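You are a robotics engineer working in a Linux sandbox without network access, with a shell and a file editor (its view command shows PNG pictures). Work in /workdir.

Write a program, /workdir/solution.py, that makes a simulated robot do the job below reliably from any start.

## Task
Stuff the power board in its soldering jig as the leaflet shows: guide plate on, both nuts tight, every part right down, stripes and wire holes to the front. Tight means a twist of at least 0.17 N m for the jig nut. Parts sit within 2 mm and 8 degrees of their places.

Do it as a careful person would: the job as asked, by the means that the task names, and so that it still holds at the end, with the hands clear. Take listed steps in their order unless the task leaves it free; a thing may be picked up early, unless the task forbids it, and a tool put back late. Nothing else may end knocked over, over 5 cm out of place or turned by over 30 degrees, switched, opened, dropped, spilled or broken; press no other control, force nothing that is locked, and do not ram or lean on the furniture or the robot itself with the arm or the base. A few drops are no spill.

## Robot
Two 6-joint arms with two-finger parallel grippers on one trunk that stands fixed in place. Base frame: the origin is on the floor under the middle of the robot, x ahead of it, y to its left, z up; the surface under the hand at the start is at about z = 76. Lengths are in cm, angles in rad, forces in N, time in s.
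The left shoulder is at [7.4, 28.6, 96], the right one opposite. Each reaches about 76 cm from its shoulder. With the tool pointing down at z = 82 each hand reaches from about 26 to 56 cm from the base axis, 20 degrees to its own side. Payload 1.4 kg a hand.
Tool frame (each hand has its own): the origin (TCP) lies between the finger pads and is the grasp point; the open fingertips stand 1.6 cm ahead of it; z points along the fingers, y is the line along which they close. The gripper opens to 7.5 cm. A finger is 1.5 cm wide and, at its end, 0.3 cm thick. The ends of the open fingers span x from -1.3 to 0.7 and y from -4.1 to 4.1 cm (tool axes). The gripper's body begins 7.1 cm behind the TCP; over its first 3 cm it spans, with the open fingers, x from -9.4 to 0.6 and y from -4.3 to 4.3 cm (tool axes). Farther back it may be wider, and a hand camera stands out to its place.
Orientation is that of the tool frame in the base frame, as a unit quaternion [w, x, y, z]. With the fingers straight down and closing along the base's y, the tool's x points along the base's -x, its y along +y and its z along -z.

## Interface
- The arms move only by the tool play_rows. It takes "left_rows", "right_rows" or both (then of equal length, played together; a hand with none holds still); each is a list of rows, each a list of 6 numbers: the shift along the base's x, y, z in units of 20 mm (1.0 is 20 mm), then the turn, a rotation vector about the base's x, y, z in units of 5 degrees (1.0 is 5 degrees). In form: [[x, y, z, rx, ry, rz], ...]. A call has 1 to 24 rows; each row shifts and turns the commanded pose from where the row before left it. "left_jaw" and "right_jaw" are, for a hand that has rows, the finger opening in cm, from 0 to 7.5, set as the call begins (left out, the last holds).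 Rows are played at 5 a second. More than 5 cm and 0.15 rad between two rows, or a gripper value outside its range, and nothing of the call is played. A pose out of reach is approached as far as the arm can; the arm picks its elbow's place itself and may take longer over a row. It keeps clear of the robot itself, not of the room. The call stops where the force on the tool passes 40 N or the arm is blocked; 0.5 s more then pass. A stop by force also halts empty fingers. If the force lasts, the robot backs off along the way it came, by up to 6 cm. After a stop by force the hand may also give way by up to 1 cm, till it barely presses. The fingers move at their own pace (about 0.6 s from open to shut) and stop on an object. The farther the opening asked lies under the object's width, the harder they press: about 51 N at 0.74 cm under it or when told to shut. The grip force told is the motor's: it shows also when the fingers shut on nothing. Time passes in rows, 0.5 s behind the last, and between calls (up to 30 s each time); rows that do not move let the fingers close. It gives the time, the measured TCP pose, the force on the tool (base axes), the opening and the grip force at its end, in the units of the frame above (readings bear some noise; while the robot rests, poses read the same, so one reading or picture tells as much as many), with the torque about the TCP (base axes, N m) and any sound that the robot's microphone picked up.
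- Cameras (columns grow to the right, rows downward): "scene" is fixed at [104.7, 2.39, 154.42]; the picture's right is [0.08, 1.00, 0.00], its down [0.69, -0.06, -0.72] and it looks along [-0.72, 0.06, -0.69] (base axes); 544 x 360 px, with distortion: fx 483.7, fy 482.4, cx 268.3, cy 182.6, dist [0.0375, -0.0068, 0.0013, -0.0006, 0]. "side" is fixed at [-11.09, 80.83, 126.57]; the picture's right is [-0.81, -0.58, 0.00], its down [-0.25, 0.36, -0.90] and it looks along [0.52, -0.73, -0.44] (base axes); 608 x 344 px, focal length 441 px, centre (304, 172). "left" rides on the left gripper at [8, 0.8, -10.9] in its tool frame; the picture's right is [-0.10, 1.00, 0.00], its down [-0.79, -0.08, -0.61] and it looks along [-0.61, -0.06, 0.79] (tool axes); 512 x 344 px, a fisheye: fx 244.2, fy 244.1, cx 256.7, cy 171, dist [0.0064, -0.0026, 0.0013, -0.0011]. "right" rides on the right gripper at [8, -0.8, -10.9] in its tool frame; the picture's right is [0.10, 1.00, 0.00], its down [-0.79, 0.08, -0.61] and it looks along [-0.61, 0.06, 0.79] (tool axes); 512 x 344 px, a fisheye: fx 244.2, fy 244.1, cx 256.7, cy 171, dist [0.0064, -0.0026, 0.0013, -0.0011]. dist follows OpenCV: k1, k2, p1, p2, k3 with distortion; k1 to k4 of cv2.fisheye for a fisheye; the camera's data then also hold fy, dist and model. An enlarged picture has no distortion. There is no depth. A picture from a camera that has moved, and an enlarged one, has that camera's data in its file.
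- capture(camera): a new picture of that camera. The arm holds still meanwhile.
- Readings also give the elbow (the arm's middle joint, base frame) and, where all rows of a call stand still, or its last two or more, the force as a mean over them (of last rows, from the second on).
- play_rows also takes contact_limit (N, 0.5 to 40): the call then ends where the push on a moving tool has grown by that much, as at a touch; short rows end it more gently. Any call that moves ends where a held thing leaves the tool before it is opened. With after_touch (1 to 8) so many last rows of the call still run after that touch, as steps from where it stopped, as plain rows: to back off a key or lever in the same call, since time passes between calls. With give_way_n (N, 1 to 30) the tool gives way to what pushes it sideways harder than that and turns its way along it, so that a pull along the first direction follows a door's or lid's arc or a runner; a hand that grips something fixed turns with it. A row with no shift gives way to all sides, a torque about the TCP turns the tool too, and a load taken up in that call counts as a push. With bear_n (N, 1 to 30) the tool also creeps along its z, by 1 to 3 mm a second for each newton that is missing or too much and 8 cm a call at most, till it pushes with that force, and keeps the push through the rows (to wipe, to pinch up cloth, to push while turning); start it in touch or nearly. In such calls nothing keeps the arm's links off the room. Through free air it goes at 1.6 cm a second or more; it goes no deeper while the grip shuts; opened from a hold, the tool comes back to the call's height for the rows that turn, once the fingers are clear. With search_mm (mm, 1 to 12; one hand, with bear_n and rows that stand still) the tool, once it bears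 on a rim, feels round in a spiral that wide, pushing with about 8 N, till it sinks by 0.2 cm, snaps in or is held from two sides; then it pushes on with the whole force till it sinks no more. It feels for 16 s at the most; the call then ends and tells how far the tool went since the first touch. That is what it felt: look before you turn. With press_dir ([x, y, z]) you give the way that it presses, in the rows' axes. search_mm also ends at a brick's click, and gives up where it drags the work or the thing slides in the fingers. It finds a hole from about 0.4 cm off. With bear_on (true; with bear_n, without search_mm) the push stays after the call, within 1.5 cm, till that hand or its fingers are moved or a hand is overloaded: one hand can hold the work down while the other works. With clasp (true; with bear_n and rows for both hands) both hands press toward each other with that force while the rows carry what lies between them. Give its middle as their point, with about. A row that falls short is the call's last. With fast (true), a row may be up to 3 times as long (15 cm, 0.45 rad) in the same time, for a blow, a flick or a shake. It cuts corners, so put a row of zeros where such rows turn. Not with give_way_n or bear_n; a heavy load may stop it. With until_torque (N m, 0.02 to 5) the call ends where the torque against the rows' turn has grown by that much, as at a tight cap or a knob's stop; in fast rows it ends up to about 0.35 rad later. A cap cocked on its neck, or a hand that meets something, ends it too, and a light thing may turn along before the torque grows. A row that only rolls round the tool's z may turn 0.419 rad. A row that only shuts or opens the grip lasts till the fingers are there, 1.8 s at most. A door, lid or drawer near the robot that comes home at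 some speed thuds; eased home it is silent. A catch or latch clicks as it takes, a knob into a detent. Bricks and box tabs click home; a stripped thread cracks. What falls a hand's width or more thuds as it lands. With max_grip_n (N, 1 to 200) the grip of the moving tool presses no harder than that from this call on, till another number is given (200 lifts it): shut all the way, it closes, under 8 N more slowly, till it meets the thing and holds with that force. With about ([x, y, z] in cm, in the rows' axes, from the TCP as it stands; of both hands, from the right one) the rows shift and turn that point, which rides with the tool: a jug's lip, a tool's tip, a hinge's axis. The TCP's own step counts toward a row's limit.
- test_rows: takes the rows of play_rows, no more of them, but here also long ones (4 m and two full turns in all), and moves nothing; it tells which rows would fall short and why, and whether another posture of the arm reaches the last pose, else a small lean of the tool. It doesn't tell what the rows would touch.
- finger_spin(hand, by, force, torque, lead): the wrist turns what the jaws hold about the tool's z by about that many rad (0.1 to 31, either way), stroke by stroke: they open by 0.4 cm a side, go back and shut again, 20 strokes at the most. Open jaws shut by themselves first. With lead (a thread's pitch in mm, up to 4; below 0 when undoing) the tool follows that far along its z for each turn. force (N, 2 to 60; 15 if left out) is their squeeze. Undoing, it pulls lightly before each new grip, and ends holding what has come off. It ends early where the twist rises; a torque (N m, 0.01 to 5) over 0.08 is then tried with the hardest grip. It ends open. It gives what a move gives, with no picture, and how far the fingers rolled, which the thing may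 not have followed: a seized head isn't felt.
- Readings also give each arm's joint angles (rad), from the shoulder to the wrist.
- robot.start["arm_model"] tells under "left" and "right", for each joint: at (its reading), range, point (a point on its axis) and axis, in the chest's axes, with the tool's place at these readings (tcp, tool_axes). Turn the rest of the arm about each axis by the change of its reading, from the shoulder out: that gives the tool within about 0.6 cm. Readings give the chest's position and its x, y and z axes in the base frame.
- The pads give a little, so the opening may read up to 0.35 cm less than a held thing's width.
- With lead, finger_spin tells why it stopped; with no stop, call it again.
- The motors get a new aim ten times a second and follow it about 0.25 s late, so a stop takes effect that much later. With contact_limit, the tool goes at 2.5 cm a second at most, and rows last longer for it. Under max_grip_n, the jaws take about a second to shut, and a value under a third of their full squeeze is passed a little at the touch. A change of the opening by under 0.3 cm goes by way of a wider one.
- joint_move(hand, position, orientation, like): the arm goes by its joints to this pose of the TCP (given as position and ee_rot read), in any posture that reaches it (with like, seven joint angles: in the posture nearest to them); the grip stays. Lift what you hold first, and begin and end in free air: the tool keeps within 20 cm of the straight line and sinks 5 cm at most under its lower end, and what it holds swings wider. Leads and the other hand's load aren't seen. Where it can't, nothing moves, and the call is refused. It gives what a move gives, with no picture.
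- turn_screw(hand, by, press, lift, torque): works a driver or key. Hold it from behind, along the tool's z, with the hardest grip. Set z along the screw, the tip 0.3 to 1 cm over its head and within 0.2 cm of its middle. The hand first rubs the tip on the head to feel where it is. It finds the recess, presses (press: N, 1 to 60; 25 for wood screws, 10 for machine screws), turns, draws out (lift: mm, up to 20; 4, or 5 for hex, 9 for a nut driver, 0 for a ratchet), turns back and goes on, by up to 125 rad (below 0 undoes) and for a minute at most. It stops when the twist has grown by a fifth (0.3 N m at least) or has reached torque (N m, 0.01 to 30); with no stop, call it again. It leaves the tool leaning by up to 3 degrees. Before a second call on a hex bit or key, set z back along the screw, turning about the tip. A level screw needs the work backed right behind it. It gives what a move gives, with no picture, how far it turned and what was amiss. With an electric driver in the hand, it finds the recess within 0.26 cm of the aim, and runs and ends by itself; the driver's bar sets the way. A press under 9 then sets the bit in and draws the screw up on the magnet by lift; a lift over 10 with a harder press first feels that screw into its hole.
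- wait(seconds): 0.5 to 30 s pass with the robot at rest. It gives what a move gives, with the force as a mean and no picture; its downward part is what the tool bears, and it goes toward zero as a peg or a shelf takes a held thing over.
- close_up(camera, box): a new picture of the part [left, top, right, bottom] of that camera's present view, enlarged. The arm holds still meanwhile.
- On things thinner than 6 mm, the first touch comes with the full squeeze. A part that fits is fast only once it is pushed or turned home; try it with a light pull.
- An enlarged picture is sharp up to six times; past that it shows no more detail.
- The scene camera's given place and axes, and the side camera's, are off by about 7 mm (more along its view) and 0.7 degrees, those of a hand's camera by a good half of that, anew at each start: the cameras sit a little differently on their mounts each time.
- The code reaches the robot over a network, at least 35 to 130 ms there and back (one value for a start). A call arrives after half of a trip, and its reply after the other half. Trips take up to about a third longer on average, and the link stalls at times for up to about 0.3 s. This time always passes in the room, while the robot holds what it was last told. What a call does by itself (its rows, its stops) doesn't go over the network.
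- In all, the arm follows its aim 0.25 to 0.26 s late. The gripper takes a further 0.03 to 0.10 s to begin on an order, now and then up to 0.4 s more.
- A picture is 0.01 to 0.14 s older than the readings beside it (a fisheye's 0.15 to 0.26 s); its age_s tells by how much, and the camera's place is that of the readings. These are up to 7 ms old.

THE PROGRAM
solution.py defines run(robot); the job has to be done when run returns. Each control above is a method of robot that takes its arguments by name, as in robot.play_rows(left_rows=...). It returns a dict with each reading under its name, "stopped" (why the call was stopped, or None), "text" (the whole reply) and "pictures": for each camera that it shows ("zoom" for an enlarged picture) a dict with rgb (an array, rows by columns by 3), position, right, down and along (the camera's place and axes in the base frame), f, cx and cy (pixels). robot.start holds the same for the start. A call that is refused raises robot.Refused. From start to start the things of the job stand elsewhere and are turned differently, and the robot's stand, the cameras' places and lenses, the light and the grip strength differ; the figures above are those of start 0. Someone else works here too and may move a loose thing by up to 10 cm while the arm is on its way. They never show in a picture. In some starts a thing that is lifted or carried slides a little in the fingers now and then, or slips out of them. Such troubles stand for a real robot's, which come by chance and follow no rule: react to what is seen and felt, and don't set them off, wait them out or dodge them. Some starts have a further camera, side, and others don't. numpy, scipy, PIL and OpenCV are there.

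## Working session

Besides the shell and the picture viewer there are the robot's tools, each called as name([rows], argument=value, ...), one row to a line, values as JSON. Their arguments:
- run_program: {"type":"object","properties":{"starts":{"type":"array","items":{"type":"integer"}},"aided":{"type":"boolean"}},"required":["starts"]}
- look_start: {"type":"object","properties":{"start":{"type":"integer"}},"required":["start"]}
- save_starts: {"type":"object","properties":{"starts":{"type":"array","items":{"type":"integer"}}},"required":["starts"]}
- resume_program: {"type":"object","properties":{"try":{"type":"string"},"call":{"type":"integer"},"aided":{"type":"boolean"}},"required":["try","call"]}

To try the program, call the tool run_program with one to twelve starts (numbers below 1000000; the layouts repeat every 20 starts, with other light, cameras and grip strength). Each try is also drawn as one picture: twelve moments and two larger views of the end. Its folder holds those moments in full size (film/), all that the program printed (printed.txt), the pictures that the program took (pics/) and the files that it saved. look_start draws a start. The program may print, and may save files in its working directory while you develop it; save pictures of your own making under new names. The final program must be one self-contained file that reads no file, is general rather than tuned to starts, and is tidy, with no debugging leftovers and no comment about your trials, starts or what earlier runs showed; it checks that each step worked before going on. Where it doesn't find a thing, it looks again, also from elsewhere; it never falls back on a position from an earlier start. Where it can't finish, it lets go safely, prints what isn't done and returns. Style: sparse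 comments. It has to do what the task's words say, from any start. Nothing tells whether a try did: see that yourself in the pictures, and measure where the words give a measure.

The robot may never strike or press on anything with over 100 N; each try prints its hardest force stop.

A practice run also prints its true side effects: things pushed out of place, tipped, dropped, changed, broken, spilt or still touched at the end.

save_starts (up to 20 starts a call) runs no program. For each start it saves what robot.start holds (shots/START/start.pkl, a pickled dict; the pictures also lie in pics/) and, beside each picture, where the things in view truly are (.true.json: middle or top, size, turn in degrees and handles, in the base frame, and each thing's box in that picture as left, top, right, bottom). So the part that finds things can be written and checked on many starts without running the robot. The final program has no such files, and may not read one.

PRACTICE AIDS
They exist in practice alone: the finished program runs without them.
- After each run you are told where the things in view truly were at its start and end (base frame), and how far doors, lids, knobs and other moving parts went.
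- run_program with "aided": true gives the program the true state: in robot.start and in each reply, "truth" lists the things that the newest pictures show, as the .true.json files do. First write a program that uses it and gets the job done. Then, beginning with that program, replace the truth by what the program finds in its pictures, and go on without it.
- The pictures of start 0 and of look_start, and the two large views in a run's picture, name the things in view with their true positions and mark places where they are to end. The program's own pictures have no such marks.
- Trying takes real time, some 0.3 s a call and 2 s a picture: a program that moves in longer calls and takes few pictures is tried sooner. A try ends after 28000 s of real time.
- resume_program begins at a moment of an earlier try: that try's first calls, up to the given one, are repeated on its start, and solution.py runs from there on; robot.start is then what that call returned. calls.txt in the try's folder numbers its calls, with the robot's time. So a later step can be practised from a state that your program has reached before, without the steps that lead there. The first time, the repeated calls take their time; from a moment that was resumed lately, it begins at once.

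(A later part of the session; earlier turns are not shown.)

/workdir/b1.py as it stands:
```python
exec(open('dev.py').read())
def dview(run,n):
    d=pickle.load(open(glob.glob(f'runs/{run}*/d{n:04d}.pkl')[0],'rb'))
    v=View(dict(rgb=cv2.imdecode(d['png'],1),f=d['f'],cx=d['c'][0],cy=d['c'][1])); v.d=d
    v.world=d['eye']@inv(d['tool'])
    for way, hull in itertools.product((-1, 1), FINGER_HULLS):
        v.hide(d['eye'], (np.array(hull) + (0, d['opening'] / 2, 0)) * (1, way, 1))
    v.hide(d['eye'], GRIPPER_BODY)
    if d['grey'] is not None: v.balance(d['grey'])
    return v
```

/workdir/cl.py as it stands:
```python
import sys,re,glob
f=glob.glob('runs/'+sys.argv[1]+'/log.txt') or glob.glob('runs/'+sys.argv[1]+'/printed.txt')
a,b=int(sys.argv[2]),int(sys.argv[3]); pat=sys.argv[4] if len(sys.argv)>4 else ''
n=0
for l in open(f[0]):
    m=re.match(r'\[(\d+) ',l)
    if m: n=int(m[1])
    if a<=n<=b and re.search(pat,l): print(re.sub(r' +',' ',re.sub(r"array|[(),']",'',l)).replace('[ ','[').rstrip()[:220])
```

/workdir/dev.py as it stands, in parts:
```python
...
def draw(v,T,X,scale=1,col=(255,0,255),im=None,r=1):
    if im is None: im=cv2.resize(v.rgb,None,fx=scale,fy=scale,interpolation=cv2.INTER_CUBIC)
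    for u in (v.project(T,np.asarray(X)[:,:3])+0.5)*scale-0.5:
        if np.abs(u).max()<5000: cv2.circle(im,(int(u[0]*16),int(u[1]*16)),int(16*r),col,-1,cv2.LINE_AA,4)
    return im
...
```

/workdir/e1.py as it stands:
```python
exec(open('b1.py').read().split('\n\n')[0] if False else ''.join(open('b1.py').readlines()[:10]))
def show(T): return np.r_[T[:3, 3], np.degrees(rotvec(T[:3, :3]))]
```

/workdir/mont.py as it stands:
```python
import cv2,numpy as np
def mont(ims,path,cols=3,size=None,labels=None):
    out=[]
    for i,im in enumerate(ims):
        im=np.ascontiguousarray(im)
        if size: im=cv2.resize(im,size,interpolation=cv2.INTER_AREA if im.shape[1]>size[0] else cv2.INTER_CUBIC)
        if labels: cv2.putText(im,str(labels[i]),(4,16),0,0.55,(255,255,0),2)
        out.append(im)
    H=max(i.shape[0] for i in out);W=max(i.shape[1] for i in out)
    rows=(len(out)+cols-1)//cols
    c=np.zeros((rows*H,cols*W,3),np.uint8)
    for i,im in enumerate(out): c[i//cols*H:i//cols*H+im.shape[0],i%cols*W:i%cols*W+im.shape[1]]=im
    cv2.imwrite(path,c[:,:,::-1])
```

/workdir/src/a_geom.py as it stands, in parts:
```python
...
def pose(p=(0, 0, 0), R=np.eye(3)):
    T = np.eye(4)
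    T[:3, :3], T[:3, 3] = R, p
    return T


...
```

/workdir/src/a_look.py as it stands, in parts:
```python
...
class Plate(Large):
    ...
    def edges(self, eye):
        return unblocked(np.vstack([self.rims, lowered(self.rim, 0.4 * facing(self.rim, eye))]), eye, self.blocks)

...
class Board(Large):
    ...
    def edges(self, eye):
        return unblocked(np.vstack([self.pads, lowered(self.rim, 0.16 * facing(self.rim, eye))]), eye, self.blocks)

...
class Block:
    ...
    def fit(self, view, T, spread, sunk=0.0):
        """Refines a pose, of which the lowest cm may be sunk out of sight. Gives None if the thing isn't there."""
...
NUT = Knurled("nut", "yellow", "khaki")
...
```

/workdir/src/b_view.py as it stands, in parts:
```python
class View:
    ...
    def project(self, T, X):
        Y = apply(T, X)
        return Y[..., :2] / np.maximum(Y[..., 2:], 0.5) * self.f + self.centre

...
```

run_program(starts=[0,1,2,3,5,7])

```text
start 0: the program ran to its end; ended at 1102 s after 724 calls; force stops 0; side effects: none; picture: runs/020_start0/film.png
truly, at the start (base frame, cm): bare power board middle [45.2, 30.5, 79.0], turned 0.0 degrees; guide plate middle [45.2, 45.5, 78.9], turned 0.0 degrees; transformer middle [52.4, -8.4, 78.8], turned -90.0 degrees; ring choke middle [52.4, -15.2, 78.9], turned -90.0 degrees; large capacitor middle [52.4, -21.6, 79.0], turned -90.0 degrees; large capacitor middle [52.4, -27.6, 79.0], turned -90.0 degrees; small capacitor middle [47.2, -21.6, 78.5], turned -90.0 degrees; small capacitor middle [47.2, -27.6, 78.5], turned -90.0 degrees; film capacitor middle [47.0, -8.4, 78.3], turned -90.0 degrees; film capacitor middle [47.0, -14.8, 78.3], turned -90.0 degrees; relay middle [42.2, -8.4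, 78.3], turned -90.0 degrees; relay middle [42.2, -14.8, 78.3], turned -90.0 degrees; relay middle [42.2, -21.6, 78.3], turned -90.0 degrees; relay middle [42.2, -27.6, 78.3], turned -90.0 degrees; three-way terminal middle [37.6, -14.8, 78.3], turned -90.0 degrees; three-way terminal middle [37.6, -21.6, 78.3], turned -90.0 degrees
truly, at the end (base frame, cm): bare power board middle [46.4, 10.0, 80.2], turned -90.0 degrees; guide plate middle [46.4, 9.9, 80.6], turned -90.0 degrees; transformer middle [52.4, -8.4, 78.8], turned -90.0 degrees; ring choke middle [52.4, -15.2, 78.9], turned -90.0 degrees; large capacitor middle [52.4, -21.6, 79.0], turned -90.0 degrees; large capacitor middle [52.4, -27.6, 79.0], turned -90.0 degrees; small capacitor middle [47.4, 5.5, 80.1], turned -90.0 degrees; small capacitor middle [47.4, 2.1, 80.1], turned -90.0 degrees; film capacitor middle [34.6, -8.3, 77.9], turned -90.0 degrees; film capacitor middle [36.9, -8.6, 78.4], turned -90.0 degrees; relay middle [44.2, 18.0, 79.9], turned -90.0 degrees; relay middle [44.2, 5.6, 79.9], turned -90.0 degrees; relay middle [44.2, 14.3, 79.9], turned -90.0 degrees; relay middle [44.2, 2.0, 79.9], turned -90.0 degrees; three-way terminal middle [41.3, 2.8, 79.9], turned -90.0 degrees; three-way terminal middle [41.3, 12.4, 79.9], turned -90.0 degrees
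[39 58s] board done
[75 109s] plate done [ 0.07 -0.08 -0.05  0.    0.   -0.  ]
[126 187s] two-way terminal (-7.2, -5.1) (np.True_, 'left', 12)
Trying again: the fingers missed the three-way terminal
[167 257s] three-way terminal (-2.4, -5.1) (np.True_, 'right', 27)
[188 288s] three-way terminal (2.4, -5.1) (np.True_, 'right', 15)
[217 324s] three-way terminal (7.2, -5.1) (np.True_, 'right', 12)
Trying again: the relay won't go into its window
Trying again: the relay won't go into its window
[383 555s] relay (-8.0, -2.2) (np.True_, 'left', 18)
[426 620s] relay (-4.4, -2.2) (np.True_, 'left', 12)
[455 657s] relay (4.4, -2.2) (np.True_, 'right', 15)
[484 693s] relay (8.0, -2.2) (np.True_, 'right', 12)
[508 726s] small capacitor (4.4, 1.0) (np.True_, 'right', 21)
[528 756s] small capacitor (7.8, 1.0) (np.True_, 'right', 15)
Trying again: a film capacitor isn't where it was
Trying again: a film capacitor isn't where it was
Trying again: a film capacitor isn't where it was
Trying again: a film capacitor isn't where it was
Traceback (most recent call last):
  File "solution.py", line 1407, in run
    script(job)
    ~~~~~~^^^^^
  File "solution.py", line 1447, in script
    tell(kind.name, window, job.persist(job.fit_part, kind, window))
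                            ~~~~~~~~~~~^^^^^^^^^^^^^^^^^^^^^^^^^^^^
  File "solution.py", line 1136, in persist
    return step(*args)
  File "solution.py", line 1325, in fit_part
    self.pick(arm, piece, piece.pinch(lean))
    ~~~~~~~~~^^^^^^^^^^^^^^^^^^^^^^^^^^^^^^^
  File "solution.py", line 1067, in pick
    (self.sight_small if small else self.sight_large)(arm, thing)
    ~~~~~~~~~~~~~~~~~~~~~~~~~~~~~~~~~~~~~~~~~~~~~~~~~^^^^^^^^^^^^
  File "solution.py", line 1387, in g
    n = Dev.calls; r = f(s, *a, **k); say(name, fmt(s, a, k, r, Dev.calls - n)); return r
                       ~^^^^^^^^^^^^
  File "solution.py", line 1056, in sight_small
    raise Trouble("a %s isn't where it was" % piece.name)
<run_path>.Trouble: a film capacitor isn't where it was
[724 1102s] END wall 2875

start 1: the program ran to its end; ended at 639 s after 375 calls; force stops 0; side effects: power nut0 is still touched; picture: runs/020_start1/film.png
truly, at the start (base frame, cm): bare power board middle [45.2, 30.5, 79.0], turned 0.0 degrees; guide plate middle [45.2, 45.5, 78.9], turned 0.0 degrees; transformer middle [52.4, -8.4, 78.8], turned -90.0 degrees; ring choke middle [52.4, -15.2, 78.9], turned -90.0 degrees; large capacitor middle [52.4, -21.6, 79.0], turned -90.0 degrees; large capacitor middle [52.4, -27.6, 79.0], turned -90.0 degrees; small capacitor middle [47.2, -21.6, 78.5], turned -90.0 degrees; small capacitor middle [47.2, -27.6, 78.5], turned -90.0 degrees; film capacitor middle [47.0, -8.4, 78.3], turned -90.0 degrees; film capacitor middle [47.0, -14.8, 78.3], turned -90.0 degrees; relay middle [42.2, -8.4, 78.3], turned -90.0 degrees; relay middle [42.2, -14.8, 78.3], turned -90.0 degrees; relay middle [42.2, -21.6, 78.3], turned -90.0 degrees;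 relay middle [42.2, -27.6, 78.3], turned -90.0 degrees; three-way terminal middle [37.6, -14.8, 78.3], turned -90.0 degrees; three-way terminal middle [37.6, -21.6, 78.3], turned -90.0 degrees
truly, at the end (base frame, cm): bare power board middle [46.4, 10.0, 80.2], turned -90.0 degrees; guide plate middle [46.5, 10.0, 80.6], turned -90.0 degrees; transformer middle [52.4, -8.4, 78.8], turned -90.0 degrees; ring choke middle [52.4, -15.2, 78.9], turned -90.0 degrees; large capacitor middle [52.4, -21.6, 79.0], turned -90.0 degrees; large capacitor middle [52.4, -27.6, 79.0], turned -90.0 degrees; small capacitor middle [47.2, -21.6, 78.5], turned -90.0 degrees; small capacitor middle [47.2, -27.6, 78.5], turned -90.0 degrees; film capacitor middle [47.0, -8.4, 78.3], turned -90.0 degrees; film capacitor middle [47.0, -14.8, 78.3], turned -90.0 degrees; relay middle [42.2, -8.4, 78.3], turned -90.0 degrees; relay middle [42.2, -14.8, 78.3], turned -90.0 degrees; relay middle [42.2, -21.6, 78.3], turned -90.0 degrees; relay middle [42.2, -27.6, 78.3], turned -90.0 degrees; three-way terminal middle [37.6, -14.8, 78.3], turned -90.0 degrees; three-way terminal middle [37.6, -21.6, 78.3], turned -90.0 degrees
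[36 56s] board done
[64 99s] plate done [-0.05 -0.04 -0.04  0.    0.    0.21]
[73 115s] left 10 100 -120
Trying again: the nut slipped out of the fingers
Trying again: the nut won't start on its stud
Trying again: the nut won't start on its stud
Trying again: the nut won't start on its stud
Traceback (most recent call last):
  File "solution.py", line 1407, in run
    script(job)
    ~~~~~~^^^^^
  File "solution.py", line 1443, in script
    for stud in STUDS: nut_test(job, stud)
                       ~~~~~~~~^^^^^^^^^^^
  File "solution.py", line 1423, in nut_test
    job.persist(job.start_nut, axis, *room)
    ~~~~~~~~~~~^^^^^^^^^^^^^^^^^^^^^^^^^^^^
  File "solution.py", line 1136, in persist
    return step(*args)
  File "solution.py", line 1228, in start_nut
    raise Trouble("the nut won't start on its stud")
<run_path>.Trouble: the nut won't start on its stud
[375 639s] END wall 2565

start 2: the program ran to its end; ended at 538 s after 290 calls; force stops 0; side effects: none; picture: runs/020_start2/film.png
truly, at the start (base frame, cm): bare power board middle [45.2, 30.5, 79.0], turned 0.0 degrees; guide plate middle [45.2, 45.5, 78.9], turned 0.0 degrees; transformer middle [52.4, -8.4, 78.8], turned -90.0 degrees; ring choke middle [52.4, -15.2, 78.9], turned -90.0 degrees; large capacitor middle [52.4, -21.6, 79.0], turned -90.0 degrees; large capacitor middle [52.4, -27.6, 79.0], turned -90.0 degrees; small capacitor middle [47.2, -21.6, 78.5], turned -90.0 degrees; small capacitor middle [47.2, -27.6, 78.5], turned -90.0 degrees; film capacitor middle [47.0, -8.4, 78.3], turned -90.0 degrees; film capacitor middle [47.0, -14.8, 78.3], turned -90.0 degrees; relay middle [42.2, -8.4, 78.3], turned -90.0 degrees; relay middle [42.2, -14.8,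 78.3], turned -90.0 degrees; relay middle [42.2, -21.6, 78.3], turned -90.0 degrees; relay middle [42.2, -27.6, 78.3], turned -90.0 degrees; three-way terminal middle [37.6, -14.8, 78.3], turned -90.0 degrees; three-way terminal middle [37.6, -21.6, 78.3], turned -90.0 degrees
truly, at the end (base frame, cm): bare power board middle [46.4, 10.0, 80.2], turned -90.0 degrees; guide plate middle [46.4, 10.0, 80.6], turned -90.0 degrees; transformer middle [52.4, -8.4, 78.8], turned -90.0 degrees; ring choke middle [52.4, -15.2, 78.9], turned -90.0 degrees; large capacitor middle [52.4, -21.6, 79.0], turned -90.0 degrees; large capacitor middle [52.4, -27.6, 79.0], turned -90.0 degrees; small capacitor middle [47.2, -21.6, 78.5], turned -90.0 degrees; small capacitor middle [47.2, -27.6, 78.5], turned -90.0 degrees; film capacitor middle [47.0, -8.4, 78.3], turned -90.0 degrees; film capacitor middle [47.0, -14.8, 78.3], turned -90.0 degrees; relay middle [42.2, -8.4, 78.3], turned -90.0 degrees; relay middle [42.2, -14.8, 78.3], turned -90.0 degrees; relay middle [42.2, -21.6, 78.3], turned -90.0 degrees; relay middle [42.2, -27.6, 78.3], turned -90.0 degrees; three-way terminal middle [35.4, -8.4, 78.1], turned -89.0 degrees; three-way terminal middle [37.6, -21.6, 78.3], turned -90.0 degrees
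[44 63s] board done
[79 120s] plate done [-0.01 -0.03 -0.09  0.    0.   -0.  ]
[114 174s] two-way terminal (-7.2, -5.1) (np.True_, 'left', 12)
Trying again: a three-way terminal isn't where it was
Trying again: a three-way terminal isn't where it was
Trying again: a three-way terminal isn't where it was
Trying again: a three-way terminal isn't where it was
Traceback (most recent call last):
  File "solution.py", line 1407, in run
    script(job)
    ~~~~~~^^^^^
  File "solution.py", line 1447, in script
    tell(kind.name, window, job.persist(job.fit_part, kind, window))
                            ~~~~~~~~~~~^^^^^^^^^^^^^^^^^^^^^^^^^^^^
  File "solution.py", line 1136, in persist
    return step(*args)
  File "solution.py", line 1325, in fit_part
    self.pick(arm, piece, piece.pinch(lean))
    ~~~~~~~~~^^^^^^^^^^^^^^^^^^^^^^^^^^^^^^^
  File "solution.py", line 1067, in pick
    (self.sight_small if small else self.sight_large)(arm, thing)
    ~~~~~~~~~~~~~~~~~~~~~~~~~~~~~~~~~~~~~~~~~~~~~~~~~^^^^^^^^^^^^
  File "solution.py", line 1387, in g
    n = Dev.calls; r = f(s, *a, **k); say(name, fmt(s, a, k, r, Dev.calls - n)); return r
                       ~^^^^^^^^^^^^
  File "solution.py", line 1056, in sight_small
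    raise Trouble("a %s isn't where it was" % piece.name)
<run_path>.Trouble: a three-way terminal isn't where it was
[290 538s] END wall 1055

start 3: the program ran to its end; ended at 792 s after 481 calls; force stops 0; side effects: power nut0 is still touched; picture: runs/020_start3/film.png
truly, at the start (base frame, cm): bare power board middle [45.2, 30.5, 79.0], turned 0.0 degrees; guide plate middle [45.2, 45.5, 78.9], turned 0.0 degrees; transformer middle [52.4, -8.4, 78.8], turned -90.0 degrees; ring choke middle [52.4, -15.2, 78.9], turned -90.0 degrees; large capacitor middle [52.4, -21.6, 79.0], turned -90.0 degrees; large capacitor middle [52.4, -27.6, 79.0], turned -90.0 degrees; small capacitor middle [47.2, -21.6, 78.5], turned -90.0 degrees; small capacitor middle [47.2, -27.6, 78.5], turned -90.0 degrees; film capacitor middle [47.0, -8.4, 78.3], turned -90.0 degrees; film capacitor middle [47.0, -14.8, 78.3], turned -90.0 degrees; relay middle [42.2, -8.4, 78.3], turned -90.0 degrees; relay middle [42.2, -14.8, 78.3], turned -90.0 degrees; relay middle [42.2, -21.6, 78.3], turned -90.0 degrees; relay middle [42.2, -27.6, 78.3], turned -90.0 degrees; three-way terminal middle [37.6, -14.8, 78.3], turned -90.0 degrees; three-way terminal middle [37.6, -21.6, 78.3], turned -90.0 degrees
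truly, at the end (base frame, cm): bare power board middle [46.4, 10.0, 80.2], turned -90.0 degrees; guide plate middle [46.4, 10.0, 80.6], turned -90.0 degrees; transformer middle [52.4, -8.4, 78.8], turned -90.0 degrees; ring choke middle [52.4, -15.2, 78.9], turned -90.0 degrees; large capacitor middle [52.4, -21.6, 79.0], turned -90.0 degrees; large capacitor middle [52.4, -27.6, 79.0], turned -90.0 degrees; small capacitor middle [47.2, -21.6, 78.5], turned -90.0 degrees; small capacitor middle [47.2, -27.6, 78.5], turned -90.0 degrees; film capacitor middle [47.0, -8.4, 78.3], turned -90.0 degrees; film capacitor middle [47.0, -14.8, 78.3], turned -90.0 degrees; relay middle [42.2, -8.4, 78.3], turned -90.0 degrees; relay middle [42.2, -14.8, 78.3], turned -90.0 degrees; relay middle [42.2, -21.6, 78.3], turned -90.0 degrees; relay middle [42.2, -27.6, 78.3], turned -90.0 degrees; three-way terminal middle [37.6, -14.8, 78.3], turned -90.0 degrees; three-way terminal middle [37.6, -21.6, 78.3], turned -90.0 degrees
[38 57s] board done
[72 110s] plate done [-0.04 -0.06  0.01  0.    0.   -0.08]
[81 126s] left 10 100 -120
Trying again: the nut won't start on its stud
Trying again: the nut won't start on its stud
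Trying again: the nut won't start on its stud
Trying again: the nut won't start on its stud
Traceback (most recent call last):
  File "solution.py", line 1407, in run
    script(job)
    ~~~~~~^^^^^
  File "solution.py", line 1443, in script
    for stud in STUDS: nut_test(job, stud)
                       ~~~~~~~~^^^^^^^^^^^
  File "solution.py", line 1423, in nut_test
    job.persist(job.start_nut, axis, *room)
    ~~~~~~~~~~~^^^^^^^^^^^^^^^^^^^^^^^^^^^^
  File "solution.py", line 1136, in persist
    return step(*args)
  File "solution.py", line 1228, in start_nut
    raise Trouble("the nut won't start on its stud")
<run_path>.Trouble: the nut won't start on its stud
[481 792s] END wall 2929

start 5: the program ran to its end; ended at 135 s after 87 calls; force stops 0; side effects: none; picture: runs/020_start5/film.png
truly, at the start (base frame, cm): bare power board middle [45.2, 30.5, 79.0], turned 0.0 degrees; guide plate middle [45.2, 45.5, 78.9], turned 0.0 degrees; transformer middle [52.4, -8.4, 78.8], turned -90.0 degrees; ring choke middle [52.4, -15.2, 78.9], turned -90.0 degrees; large capacitor middle [52.4, -21.6, 79.0], turned -90.0 degrees; large capacitor middle [52.4, -27.6, 79.0], turned -90.0 degrees; small capacitor middle [47.2, -21.6, 78.5], turned -90.0 degrees; small capacitor middle [47.2, -27.6, 78.5], turned -90.0 degrees; film capacitor middle [47.0, -8.4, 78.3], turned -90.0 degrees; film capacitor middle [47.0, -14.8, 78.3], turned -90.0 degrees; relay middle [42.2, -8.4, 78.3], turned -90.0 degrees; relay middle [42.2, -14.8, 78.3], turned -90.0 degrees; relay middle [42.2, -21.6, 78.3], turned -90.0 degrees; relay middle [42.2, -27.6, 78.3], turned -90.0 degrees; three-way terminal middle [37.6, -14.8, 78.3], turned -90.0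 degrees; three-way terminal middle [37.6, -21.6, 78.3], turned -90.0 degrees
truly, at the end (base frame, cm): bare power board middle [46.4, 10.0, 80.2], turned -90.0 degrees; guide plate middle [46.4, 10.0, 80.6], turned -90.0 degrees; transformer middle [52.4, -8.4, 78.8], turned -90.0 degrees; ring choke middle [52.4, -15.2, 78.9], turned -90.0 degrees; large capacitor middle [52.4, -21.6, 79.0], turned -90.0 degrees; large capacitor middle [52.4, -27.6, 79.0], turned -90.0 degrees; small capacitor middle [47.2, -21.6, 78.5], turned -90.0 degrees; small capacitor middle [47.2, -27.6, 78.5], turned -90.0 degrees; film capacitor middle [47.0, -8.4, 78.3], turned -90.0 degrees; film capacitor middle [47.0, -14.8, 78.3], turned -90.0 degrees; relay middle [42.2, -8.4, 78.3], turned -90.0 degrees; relay middle [42.2, -14.8, 78.3], turned -90.0 degrees; relay middle [42.2, -21.6, 78.3], turned -90.0 degrees; relay middle [42.2, -27.6, 78.3], turned -90.0 degrees; three-way terminal middle [37.6, -14.8, 78.3], turned -90.0 degrees; three-way terminal middle [37.6, -21.6, 78.3], turned -90.0 degrees
[45 66s] board done
[74 114s] plate done [-0.01  0.01 -0.07  0.    0.   -0.08]
Traceback (most recent call last):
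  File "solution.py", line 1407, in run
    script(job)
    ~~~~~~^^^^^
  File "solution.py", line 1441, in script
    prefix(job)
    ~~~~~~^^^^^
  File "solution.py", line 1418, in prefix
    job.calibrate(job.right)
    ~~~~~~~~~~~~~^^^^^^^^^^^
  File "solution.py", line 1005, in calibrate
    raise Trouble("lost sight of the jig")
<run_path>.Trouble: lost sight of the jig
[87 135s] END wall 290

start 7: the program ran to its end; ended at 759 s after 458 calls; force stops 0; side effects: power nut0 is still touched; picture: runs/020_start7/film.png
truly, at the start (base frame, cm): bare power board middle [45.2, 30.5, 79.0], turned 0.0 degrees; guide plate middle [45.2, 45.5, 78.9], turned 0.0 degrees; transformer middle [52.4, -8.4, 78.8], turned -90.0 degrees; ring choke middle [52.4, -15.2, 78.9], turned -90.0 degrees; large capacitor middle [52.4, -21.6, 79.0], turned -90.0 degrees; large capacitor middle [52.4, -27.6, 79.0], turned -90.0 degrees; small capacitor middle [47.2, -21.6, 78.5], turned -90.0 degrees; small capacitor middle [47.2, -27.6, 78.5], turned -90.0 degrees; film capacitor middle [47.0, -8.4, 78.3], turned -90.0 degrees; film capacitor middle [47.0, -14.8, 78.3], turned -90.0 degrees; relay middle [42.2, -8.4, 78.3], turned -90.0 degrees; relay middle [42.2, -14.8, 78.3], turned -90.0 degrees; relay middle [42.2, -21.6, 78.3], turned -90.0 degrees; relay middle [42.2, -27.6, 78.3], turned -90.0 degrees; three-way terminal middle [37.6, -14.8, 78.3], turned -90.0 degrees; three-way terminal middle [37.6, -21.6, 78.3], turned -90.0 degrees
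truly, at the end (base frame, cm): bare power board middle [46.4, 10.0, 80.2], turned -90.0 degrees; guide plate middle [46.4, 10.0, 80.6], turned -90.0 degrees; transformer middle [52.4, -8.4, 78.8], turned -90.0 degrees; ring choke middle [52.4, -15.2, 78.9], turned -90.0 degrees; large capacitor middle [52.4, -21.6, 79.0], turned -90.0 degrees; large capacitor middle [52.4, -27.6, 79.0], turned -90.0 degrees; small capacitor middle [47.2, -21.6, 78.5], turned -90.0 degrees; small capacitor middle [47.2, -27.6, 78.5], turned -90.0 degrees; film capacitor middle [47.0, -8.4, 78.3], turned -90.0 degrees; film capacitor middle [47.0, -14.8, 78.3], turned -90.0 degrees; relay middle [42.2, -8.4, 78.3], turned -90.0 degrees; relay middle [42.2, -14.8, 78.3], turned -90.0 degrees; relay middle [42.2, -21.6, 78.3], turned -90.0 degrees; relay middle [42.2, -27.6, 78.3], turned -90.0 degrees; three-way terminal middle [37.6, -14.8, 78.3], turned -90.0 degrees; three-way terminal middle [37.6, -21.6, 78.3], turned -90.0 degrees
[35 54s] board done
Trying again: the guide plate slipped out of the fingers
[73 115s] plate done [-0.08 -0.11  0.    0.    0.   -0.01]
[82 130s] left 10 100 -125
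Trying again: the nut won't start on its stud
Trying again: the nut won't start on its stud
Trying again: the nut won't start on its stud
Trying again: the nut won't start on its stud
Traceback (most recent call last):
  File "solution.py", line 1407, in run
    script(job)
    ~~~~~~^^^^^
  File "solution.py", line 1443, in script
    for stud in STUDS: nut_test(job, stud)
                       ~~~~~~~~^^^^^^^^^^^
  File "solution.py", line 1423, in nut_test
    job.persist(job.start_nut, axis, *room)
    ~~~~~~~~~~~^^^^^^^^^^^^^^^^^^^^^^^^^^^^
  File "solution.py", line 1136, in persist
    return step(*args)
  File "solution.py", line 1228, in start_nut
    raise Trouble("the nut won't start on its stud")
<run_path>.Trouble: the nut won't start on its stud
[458 759s] END wall 2878
```

```bash
cd /workdir; python cl.py 020_start3 81 140 | cut -c1-150; for s in 1 7; do echo == $s; python cl.py 020_start$s 73 170 'nut |CALL|load' | cut -c1-250 | head -24; done
```

```text
[81 126s] observe right [0.07 -0.07 0.03 0.01 0.01 -0.05] 357
[81 126s] left 10 100 -120
[82 132s] go right [32. -30. 94.] miss [-0.53 0.03 -1.17 -1.02 0.6 1.03]
[83 134s] go left [38. 13. 90.] miss [0.74 -0.13 -0.08 -0.4 -2.22 -0.05]
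[84 134s] observe left [0.11 -0.08 0.06 -0.17 -0.27 0.17] 388
[84 134s] take_stock [nut [-3.89 -10.73 -1.2 ] nut [4.01 -10.7 -1.23]]
[85 138s] go left [34.84 13.85 82.11] miss [0.79 -0.38 0.41 -1.02 -2. -0. ]
[86 138s] observe left [-0.06 0.12 -0.02 -0.04 0.06 -0.01] 189
[86 138s] sight_small nut [-3.9 -10.68 -1.45 0. 0. -0. ]
[87 140s] go left [34.89 13.85 80.36] miss [0.24 -0.19 0.27 -0.42 -0.74 0.33]
[88 140s] sight_small nut [-3.86 -10.69 -1.25 0. 0. -0. ]
[89 141s] go left [34.88 13.81 79.06] miss [0.13 -0.02 -0.01 0.09 -0.16 -0.39]
[90 142s] settle True 1 [0.01 0.05 0.03 0.28 0.18 -0.27]
[91 144s] grip 0 2.36 51.8
[92 146s] go left [34.97 13.73 85.49] miss [-0.3 0.17 -0.51 0.51 0.91 0.18]
[93 146s] load nut [-0.01 -0.19 0.16 0.19 0.05 -0. ] 0.96 50
[94 148s] go left [46.17 20.7 85.49] miss [0.07 0.12 0.32 0.17 -0.36 -0.41]
[95 148s] load nut [0.01 -0.01 0. -0.6 0.02 0. ] 1.00 51
[95 148s] observe left [-0.03 -0.09 0.01 -0.1 0.1 -0.04] 312
[96 150s] go left [46.37 20.66 83.31] miss [-0.01 0.09 -0.12 -0.05 -0.37 -0.05]
[97 151s] settle True 1 [-0.04 0.01 -0.04 -0.34 -0.35 -0.1 ]
[98 151s] load nut [-0. -0.02 0.03 -0.19 0.03 -0. ] 1.00 51
[98 151s] observe left [-0.01 0.03 -0.08 0.05 0.09 -0.02] 280
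[100 157s] held_off [0.01 0.19 2.86 0.44 0.18 -0.03]
[100 157s] nut down [0.01 0.19 2.86 0.44 0.18 -0.03]
[101 162s] held_off [-0.18 -0.07 2.81 0.73 -0.02 0.82]
[101 162s] nut turned [-0.18 -0.07 2.81 0.73 -0.02 0.82]
[102 164s] held_off [-0.54 -0.28 3.02 0.09 1. 0.01]
[102 164s] nut pulled [-0.54 -0.28 3.02 0.09 1. 0.01]
[102 164s] held_off [-0.54 -0.28 1.02 0.09 1. 0.01]
[103 165s] go left [46.49 20.86 83.39] miss [0.51 -0.28 0.26 -0.15 -1.79 -0.02]
[105 172s] go left [46.39 20.66 83.28] miss [0.12 0.13 0.06 0.01 -0.12 0.53]
[108 175s] settle True 3 [0.04 -0. 0.06 -0.46 0.16 -0.63]
[109 175s] load nut [-0. -0.03 0.03 -0.23 0.02 -0. ] 0.98 50
[109 175s] observe left [0. -0.07 -0.01 -0.13 -0.01 0.06] 277
[111 178s] settle True 2 [-0. -0.02 0.05 -0.59 0.09 0.55]
[112 178s] load nut [-0. -0.02 0.02 -0.21 0.02 -0. ] 0.98 50
[112 178s] observe left [-0.1 0.04 -0.02 0.07 0.2 -0.05] 281
[113 180s] settle True 1 [0.05 -0.03 0.05 -0.64 -0.14 0.53]
[114 180s] load nut [0. 0.01 -0. -0.18 0.02 0. ] 1.00 51
[114 180s] observe left [0.09 -0.01 0.04 -0.05 -0.18 0.07] 277
[116 185s] held_off [-0.58 0.26 2.59 0.44 0.84 0.46]
[116 185s] nut down [-0.58 0.26 2.59 0.44 0.84 0.46]
[117 191s] held_off [-0.61 -0.1 2.44 0.88 0.96 0.55]
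[117 191s] nut turned [-0.61 -0.1 2.44 0.88 0.96 0.55]
[118 192s] held_off [-0.75 -0.34 2.85 0.08 1.47 0.01]
[118 192s] nut pulled [-0.75 -0.34 2.85 0.08 1.47 0.01]
[118 192s] held_off [-0.75 -0.34 0.85 0.08 1.47 0.01]
[119 194s] go left [46.47 20.83 83.34] miss [-0.66 0.08 0.45 0.77 0.85 -0.01]
[121 201s] go left [46.42 20.65 83.24] miss [0.77 -0.27 0.09 1.17 -0.5 0.48]
[125 205s] settle False 4 [-0.39 0.11 0.23 0.7 1.23 0.51]
[126 205s] load nut [0. 0. -0.01 -0.22 0. 0. ] 0.98 50
[126 205s] observe left [0.07 -0.04 0.03 -0.03 -0.13 0.04] 277
[128 207s] settle True 2 [-0.01 -0.02 -0.04 0.29 0.1 1.09]
[129 207s] load nut [-0. -0.01 0.01 -0.06 0.01 -0. ] 0.98 50
[129 207s] observe left [-0.04 -0.01 -0.01 0.03 0.07 0.01] 287
[131 213s] held_off [-0.03 0.09 2.9 0.29 -0.18 -0.41]
[131 213s] nut down [-0.03 0.09 2.9 0.29 -0.18 -0.41]
[132 219s] held_off [-0.17 0.02 2.84 0.39 0. 0.26]
[132 219s] nut turned [-0.17 0.02 2.84 0.39 0. 0.26]
[133 220s] held_off [-0.58 -0.16 3.02 -0.11 1.05 -0.15]
[133 220s] nut pulled [-0.58 -0.16 3.02 -0.11 1.05 -0.15]
[133 220s] held_off [-0.58 -0.16 1.02 -0.11 1.05 -0.15]
[134 222s] go left [46.47 20.83 83.34] miss [0.33 -0.09 0.11 -0.1 -1.04 0.14]
[136 228s] go left [46.43 20.65 83.23] miss [0.09 0.21 -0.03 -0.26 -0.09 0.64]
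[139 232s] settle True 3 [0.03 -0.01 0.02 -0.47 0.04 -1.41]
[140 232s] load nut [-0. 0. -0. -0.12 0.02 -0. ] 1.00 51
[140 232s] observe left [0.01 -0.04 0.02 -0.07 -0.04 -0.03] 271
== 1
[93 146s] load nut [-0.02 0.06 0.06 -1.71 0.12 -0. ] 0.98 52
[95 148s] load nut [0.01 0.01 -0.02 -0.45 0.05 0. ] 0.94 48
[101 154s] load nut [-0. -0.01 0. -0.51 0.05 -0. ] 0.98 50
[103 160s] nut down [-0.19 0.46 2.49 0.97 0.11 -0.09]
[104 166s] nut turned [-0.37 0.39 2.5 1.36 0.31 0.36]
[105 167s] nut pulled [-0.53 0.28 2.81 0.97 0.89 -0.45]
[110 176s] load nut [-0. -0. 0. -0.4 0.05 -0. ] 0.98 50
[112 182s] nut down [0.02 0.16 2.89 0.11 -0.65 0.31]
[113 188s] nut turned [-0.36 0.39 2.44 1.47 0.38 0.3 ]
[114 189s] nut pulled [-0.64 0.19 2.91 0.82 1.34 -0.41]
[122 202s] load nut [0. 0.01 -0. -0.71 0.05 -0. ] 0.98 50
[127 206s] load nut [0. 0. -0. -0.45 0.02 0. ] 0.98 50
[132 211s] load nut [-0. -0.02 0.02 -0.15 0.05 0. ] 0.98 50
[137 216s] load nut [0. -0. 0. -0.17 0.02 0. ] 1.00 51
[139 222s] nut down [-0.24 0.37 2.45 0.74 0.26 0.28]
[140 227s] nut turned [-0.35 0.4 2.51 1.85 0.01 0.55]
[141 229s] nut pulled [-0.7 -0.05 3.32 0.35 1.36 -0.23]
[149 241s] load nut [-0. -0.01 0. -0.13 0.03 -0. ] 0.98 50
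[153 245s] load nut [-0. 0. -0. -0.08 0.03 -0. ] 0.98 50
[155 250s] nut down [-0.26 0.57 2.56 1.4 0.51 0.01]
[156 256s] nut turned [-0.32 0.36 2.43 1.74 0.2 0.4 ]
[157 258s] nut pulled [-0.59 -0. 3.01 0.57 1.11 -0.36]
== 7
[93 148s] load nut [-0.02 -0.12 0.12 0.06 0.02 -0. ] 1.00 54
[95 151s] load nut [0.01 0.01 -0.01 -0.35 -0.01 0. ] 1.00 51
[100 156s] load nut [-0. -0.03 0.03 -0.2 -0.01 0. ] 1.00 52
[102 161s] nut down [-0.1 0.06 2.8 0.08 0.57 0.19]
[103 167s] nut turned [-0.33 0.04 2.87 0.32 0.07 0.49]
[104 168s] nut pulled [-0.61 -0.12 3.09 -0.24 1.08 -0.32]
[109 178s] load nut [0. 0. -0.01 -0.34 -0. 0. ] 1.00 52
[111 183s] nut down [0.01 0.14 2.95 0.16 -0.02 -0.61]
[112 189s] nut turned [-0.1 -0.32 2.86 0.52 -0.13 0.53]
[113 190s] nut pulled [-0.44 -0.25 2.97 0.21 0.53 -0.44]
[118 199s] load nut [0. 0.01 -0.01 -0.26 0.01 -0. ] 1.00 52
[123 204s] load nut [-0. -0.01 0.01 -0.1 0.01 -0. ] 0.98 51
[125 205s] load nut [-0. -0. 0. -0.07 -0.01 -0. ] 0.98 51
[127 207s] load nut [-0. -0. 0. -0.04 -0.01 0. ] 0.98 51
[129 212s] nut down [-0.41 0.63 2.64 1.08 1.08 0.27]
[130 218s] nut turned [-0.42 -0.03 2.45 2.32 0.59 0.45]
[131 219s] nut pulled [-0.72 -0.4 3.13 0.77 1.4 0.18]
[138 230s] load nut [0. 0.01 -0.01 -0.3 -0. 0. ] 1.00 52
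[140 236s] nut down [-0.22 0.49 2.52 0.89 0.13 -0.61]
[141 242s] nut turned [-0.39 0.35 2.41 2.02 -0.51 -0.16]
[142 243s] nut pulled [-0.7 -0.07 3.06 0.73 0.34 -0.46]
[157 264s] load nut [-0.02 -0.24 0.17 -0.08 0.04 -0. ] 0.98 53
[159 267s] load nut [0. -0. -0. -0.06 0. 0. ] 0.94 49
[162 269s] load nut [0. 0.01 -0.01 -0.38 -0.03 0. ] 0.96 50
```

```bash
cd /workdir && python - <<'E'
import cv2,glob
from mont import mont
ims=[cv2.imread(f'runs/020_start3/o{n:04d}.jpg')[:,:,::-1] for n in (86,88,93,95,98,129)]
mont(ims,'v/a.png',3)
E
for r in 017_start1 017_start2 017_start3 017_start4 017_start6; do python cl.py $r 80 200 'nut |local|over|down|turned|pulled' | cut -c1-150; done
```

```text
[85 116s] nut [-3.99 -10.61 -1.46]
[87 118s] nut [-3.99 -10.56 -1.55]
[93 126s] local [-0.27 -0.07 0.97 122.39 -122.23 -10.67] [-0.43 -0.01 0.91 122.41 -122.25 -10.63]
[106 139s] over [0.03 -0.04 2.63 -0.17 0.57 0.52] [0.02 -0.06 0.06]
[107 143s] down [0.02 0.08 2.14 -0.11 0.29 -0.04] [-0.07 -0.12 0.03]
[108 149s] turned [-0.11 -0. 2.04 -0.23 -0.44 -119.29] [-0.23 -0.09 0.08]
[109 150s] pulled [-0.09 0.03 2.04 -0.13 -0.39 -119.8 ] [0.01 -0.14 0.03]
[121 153s] nut [-4.02 -10.77 -1.28]
[123 154s] nut [-4.01 -10.82 -1.24]
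[127 160s] local [-0.1 0.03 1.1 122.46 -121.87 -10.57] [-0.13 0. 1.06 122.46 -121.87 -10.55]
[138 171s] over [-0.01 0.04 2.91 -0.22 0.51 0.07] [-0.14 -0.01 -0.03]
[139 176s] down [-0.12 -0.13 2.34 -0.16 0.2 0.24] [0.03 -0.09 0.05]
[140 182s] turned [-0.06 -0.19 2.12 -0.51 -0.72 -119.04] [-0.14 -0.15 0.06]
[141 183s] pulled [-0.01 -0.02 2.23 -0.23 -0.46 -119.33] [-0.01 -0.1 0.04]
[95 128s] nut [-3.98 -10.57 -1.51]
[97 130s] nut [-4.02 -10.56 -1.54]
[102 136s] local [-0.16 0.09 0.9 121.6 -121.94 -11.23] [-0.23 -0.01 0.83 121.62 -121.95 -11.2 ]
[112 146s] over [0.02 -0.01 2.68 -0.08 0.38 -0.62] [0.02 0.09 0.06]
[113 151s] down [0.04 0.25 2.55 0.63 0.2 -0.4 ] [-0.08 -0.02 0.06]
[114 157s] turned [0.11 -0.13 1.97 -0.81 -1.45 -124.06] [-0.07 -0.08 0.12]
[115 158s] pulled [0.13 -0.1 1.97 -0.7 -1.41 -124.56] [-0.07 -0.17 0.1]
[115 143s] nut [-4.01 -10.41 -1.69]
[117 145s] nut [-4.03 -10.43 -1.67]
[122 151s] local [-0.19 0.01 0.95 122.08 -122.09 -10.75] [-0.23 0. 0.86 122.1 -122.12 -10.72]
[131 159s] over [0.03 -0. 2.8 -0.22 0.59 -0.36] [-0.04 -0.06 0.06]
[132 164s] down [-0. 0.31 2.72 0.5 0.35 -0.2 ] [-0.03 -0.12 0.03]
[133 170s] turned [-0.04 0.18 1.99 -0.29 -1.55 -124.05] [0.12 0.04 0.1]
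[134 171s] pulled [0.1 0.18 1.98 -0.21 -1.51 -124.62] [0.05 0.09 0.02]
```

View /workdir/v/a.png

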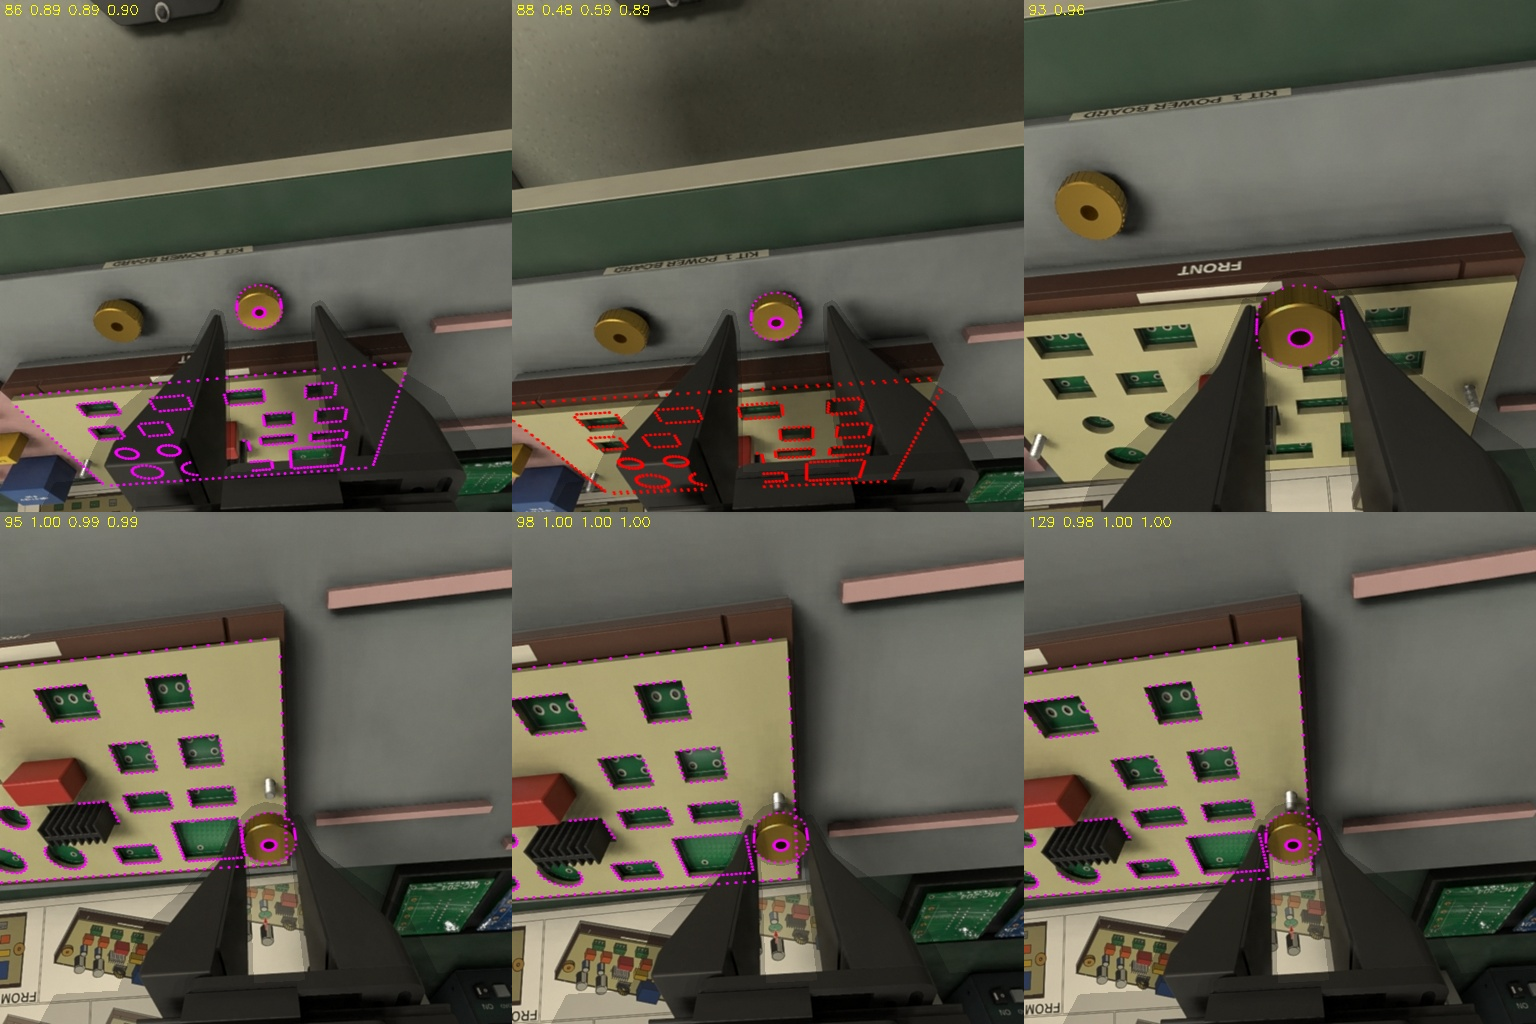

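```bash
cd /workdir && grep -n "class Nut" -A22 src_v2/a_look.py; cat > f4.py <<'E'
exec(open('e1.py').read())
ims=[]
def crop(v,T,e,s=4,h=200):
    im=draw(v,T,e,s,r=0.8); u=(v.project(T,(0,0,-0.4))*s).astype(int); return np.pad(im,((h,h),(h,h),(0,0)))[u[1]:u[1]+2*h,u[0]:u[0]+2*h]
for run,n in (('020_start3',93),('020_start1',93),('020_start7',93),('020_start7',157)):
    v=dview(run,n); T=v.d['marks'][-1][0]; ims.append(crop(v,T,NUT.edges(inv(T)[:3,3])))
for run,n in (('020_start3',93),('020_start1',93),('020_start7',93),('020_start3',86)):
    v=dview(run,n); T=v.d['world']@v.d['plate']@pose((4,-10.6,-1.5)); T=NUT.fit(v,T,(.6,.6,.02,.002,.002,.002)); ims.append(crop(v,T,NUT.edges(inv(T)[:3,3]),5))
mont(ims,'v/a.png',4)
E
python f4.py
```

```text
151:class Nut:
152-    name = "nut"
153-    colours = ("yellow", "khaki")
154-    size = (2.44, 2.44, 0.8)
155-    solid = np.vstack([ring(0, 0, 1.25, z, n=12)[:, :3] for z in (0, -0.8)])
156-
157-    @staticmethod
158-    def border(eye):
159-        return signed(prism(eye, 2.44, 2.44, -0.05, -0.8, True)[0], -COLOUR)
160-
161-    @staticmethod
162-    def edges(eye):
163-        return np.vstack([prism(eye, 2.44, 2.44, -0.05, -0.8, True, step=0.3)[0], ring(0, 0, 0.32, 0, 1, 36)])
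```

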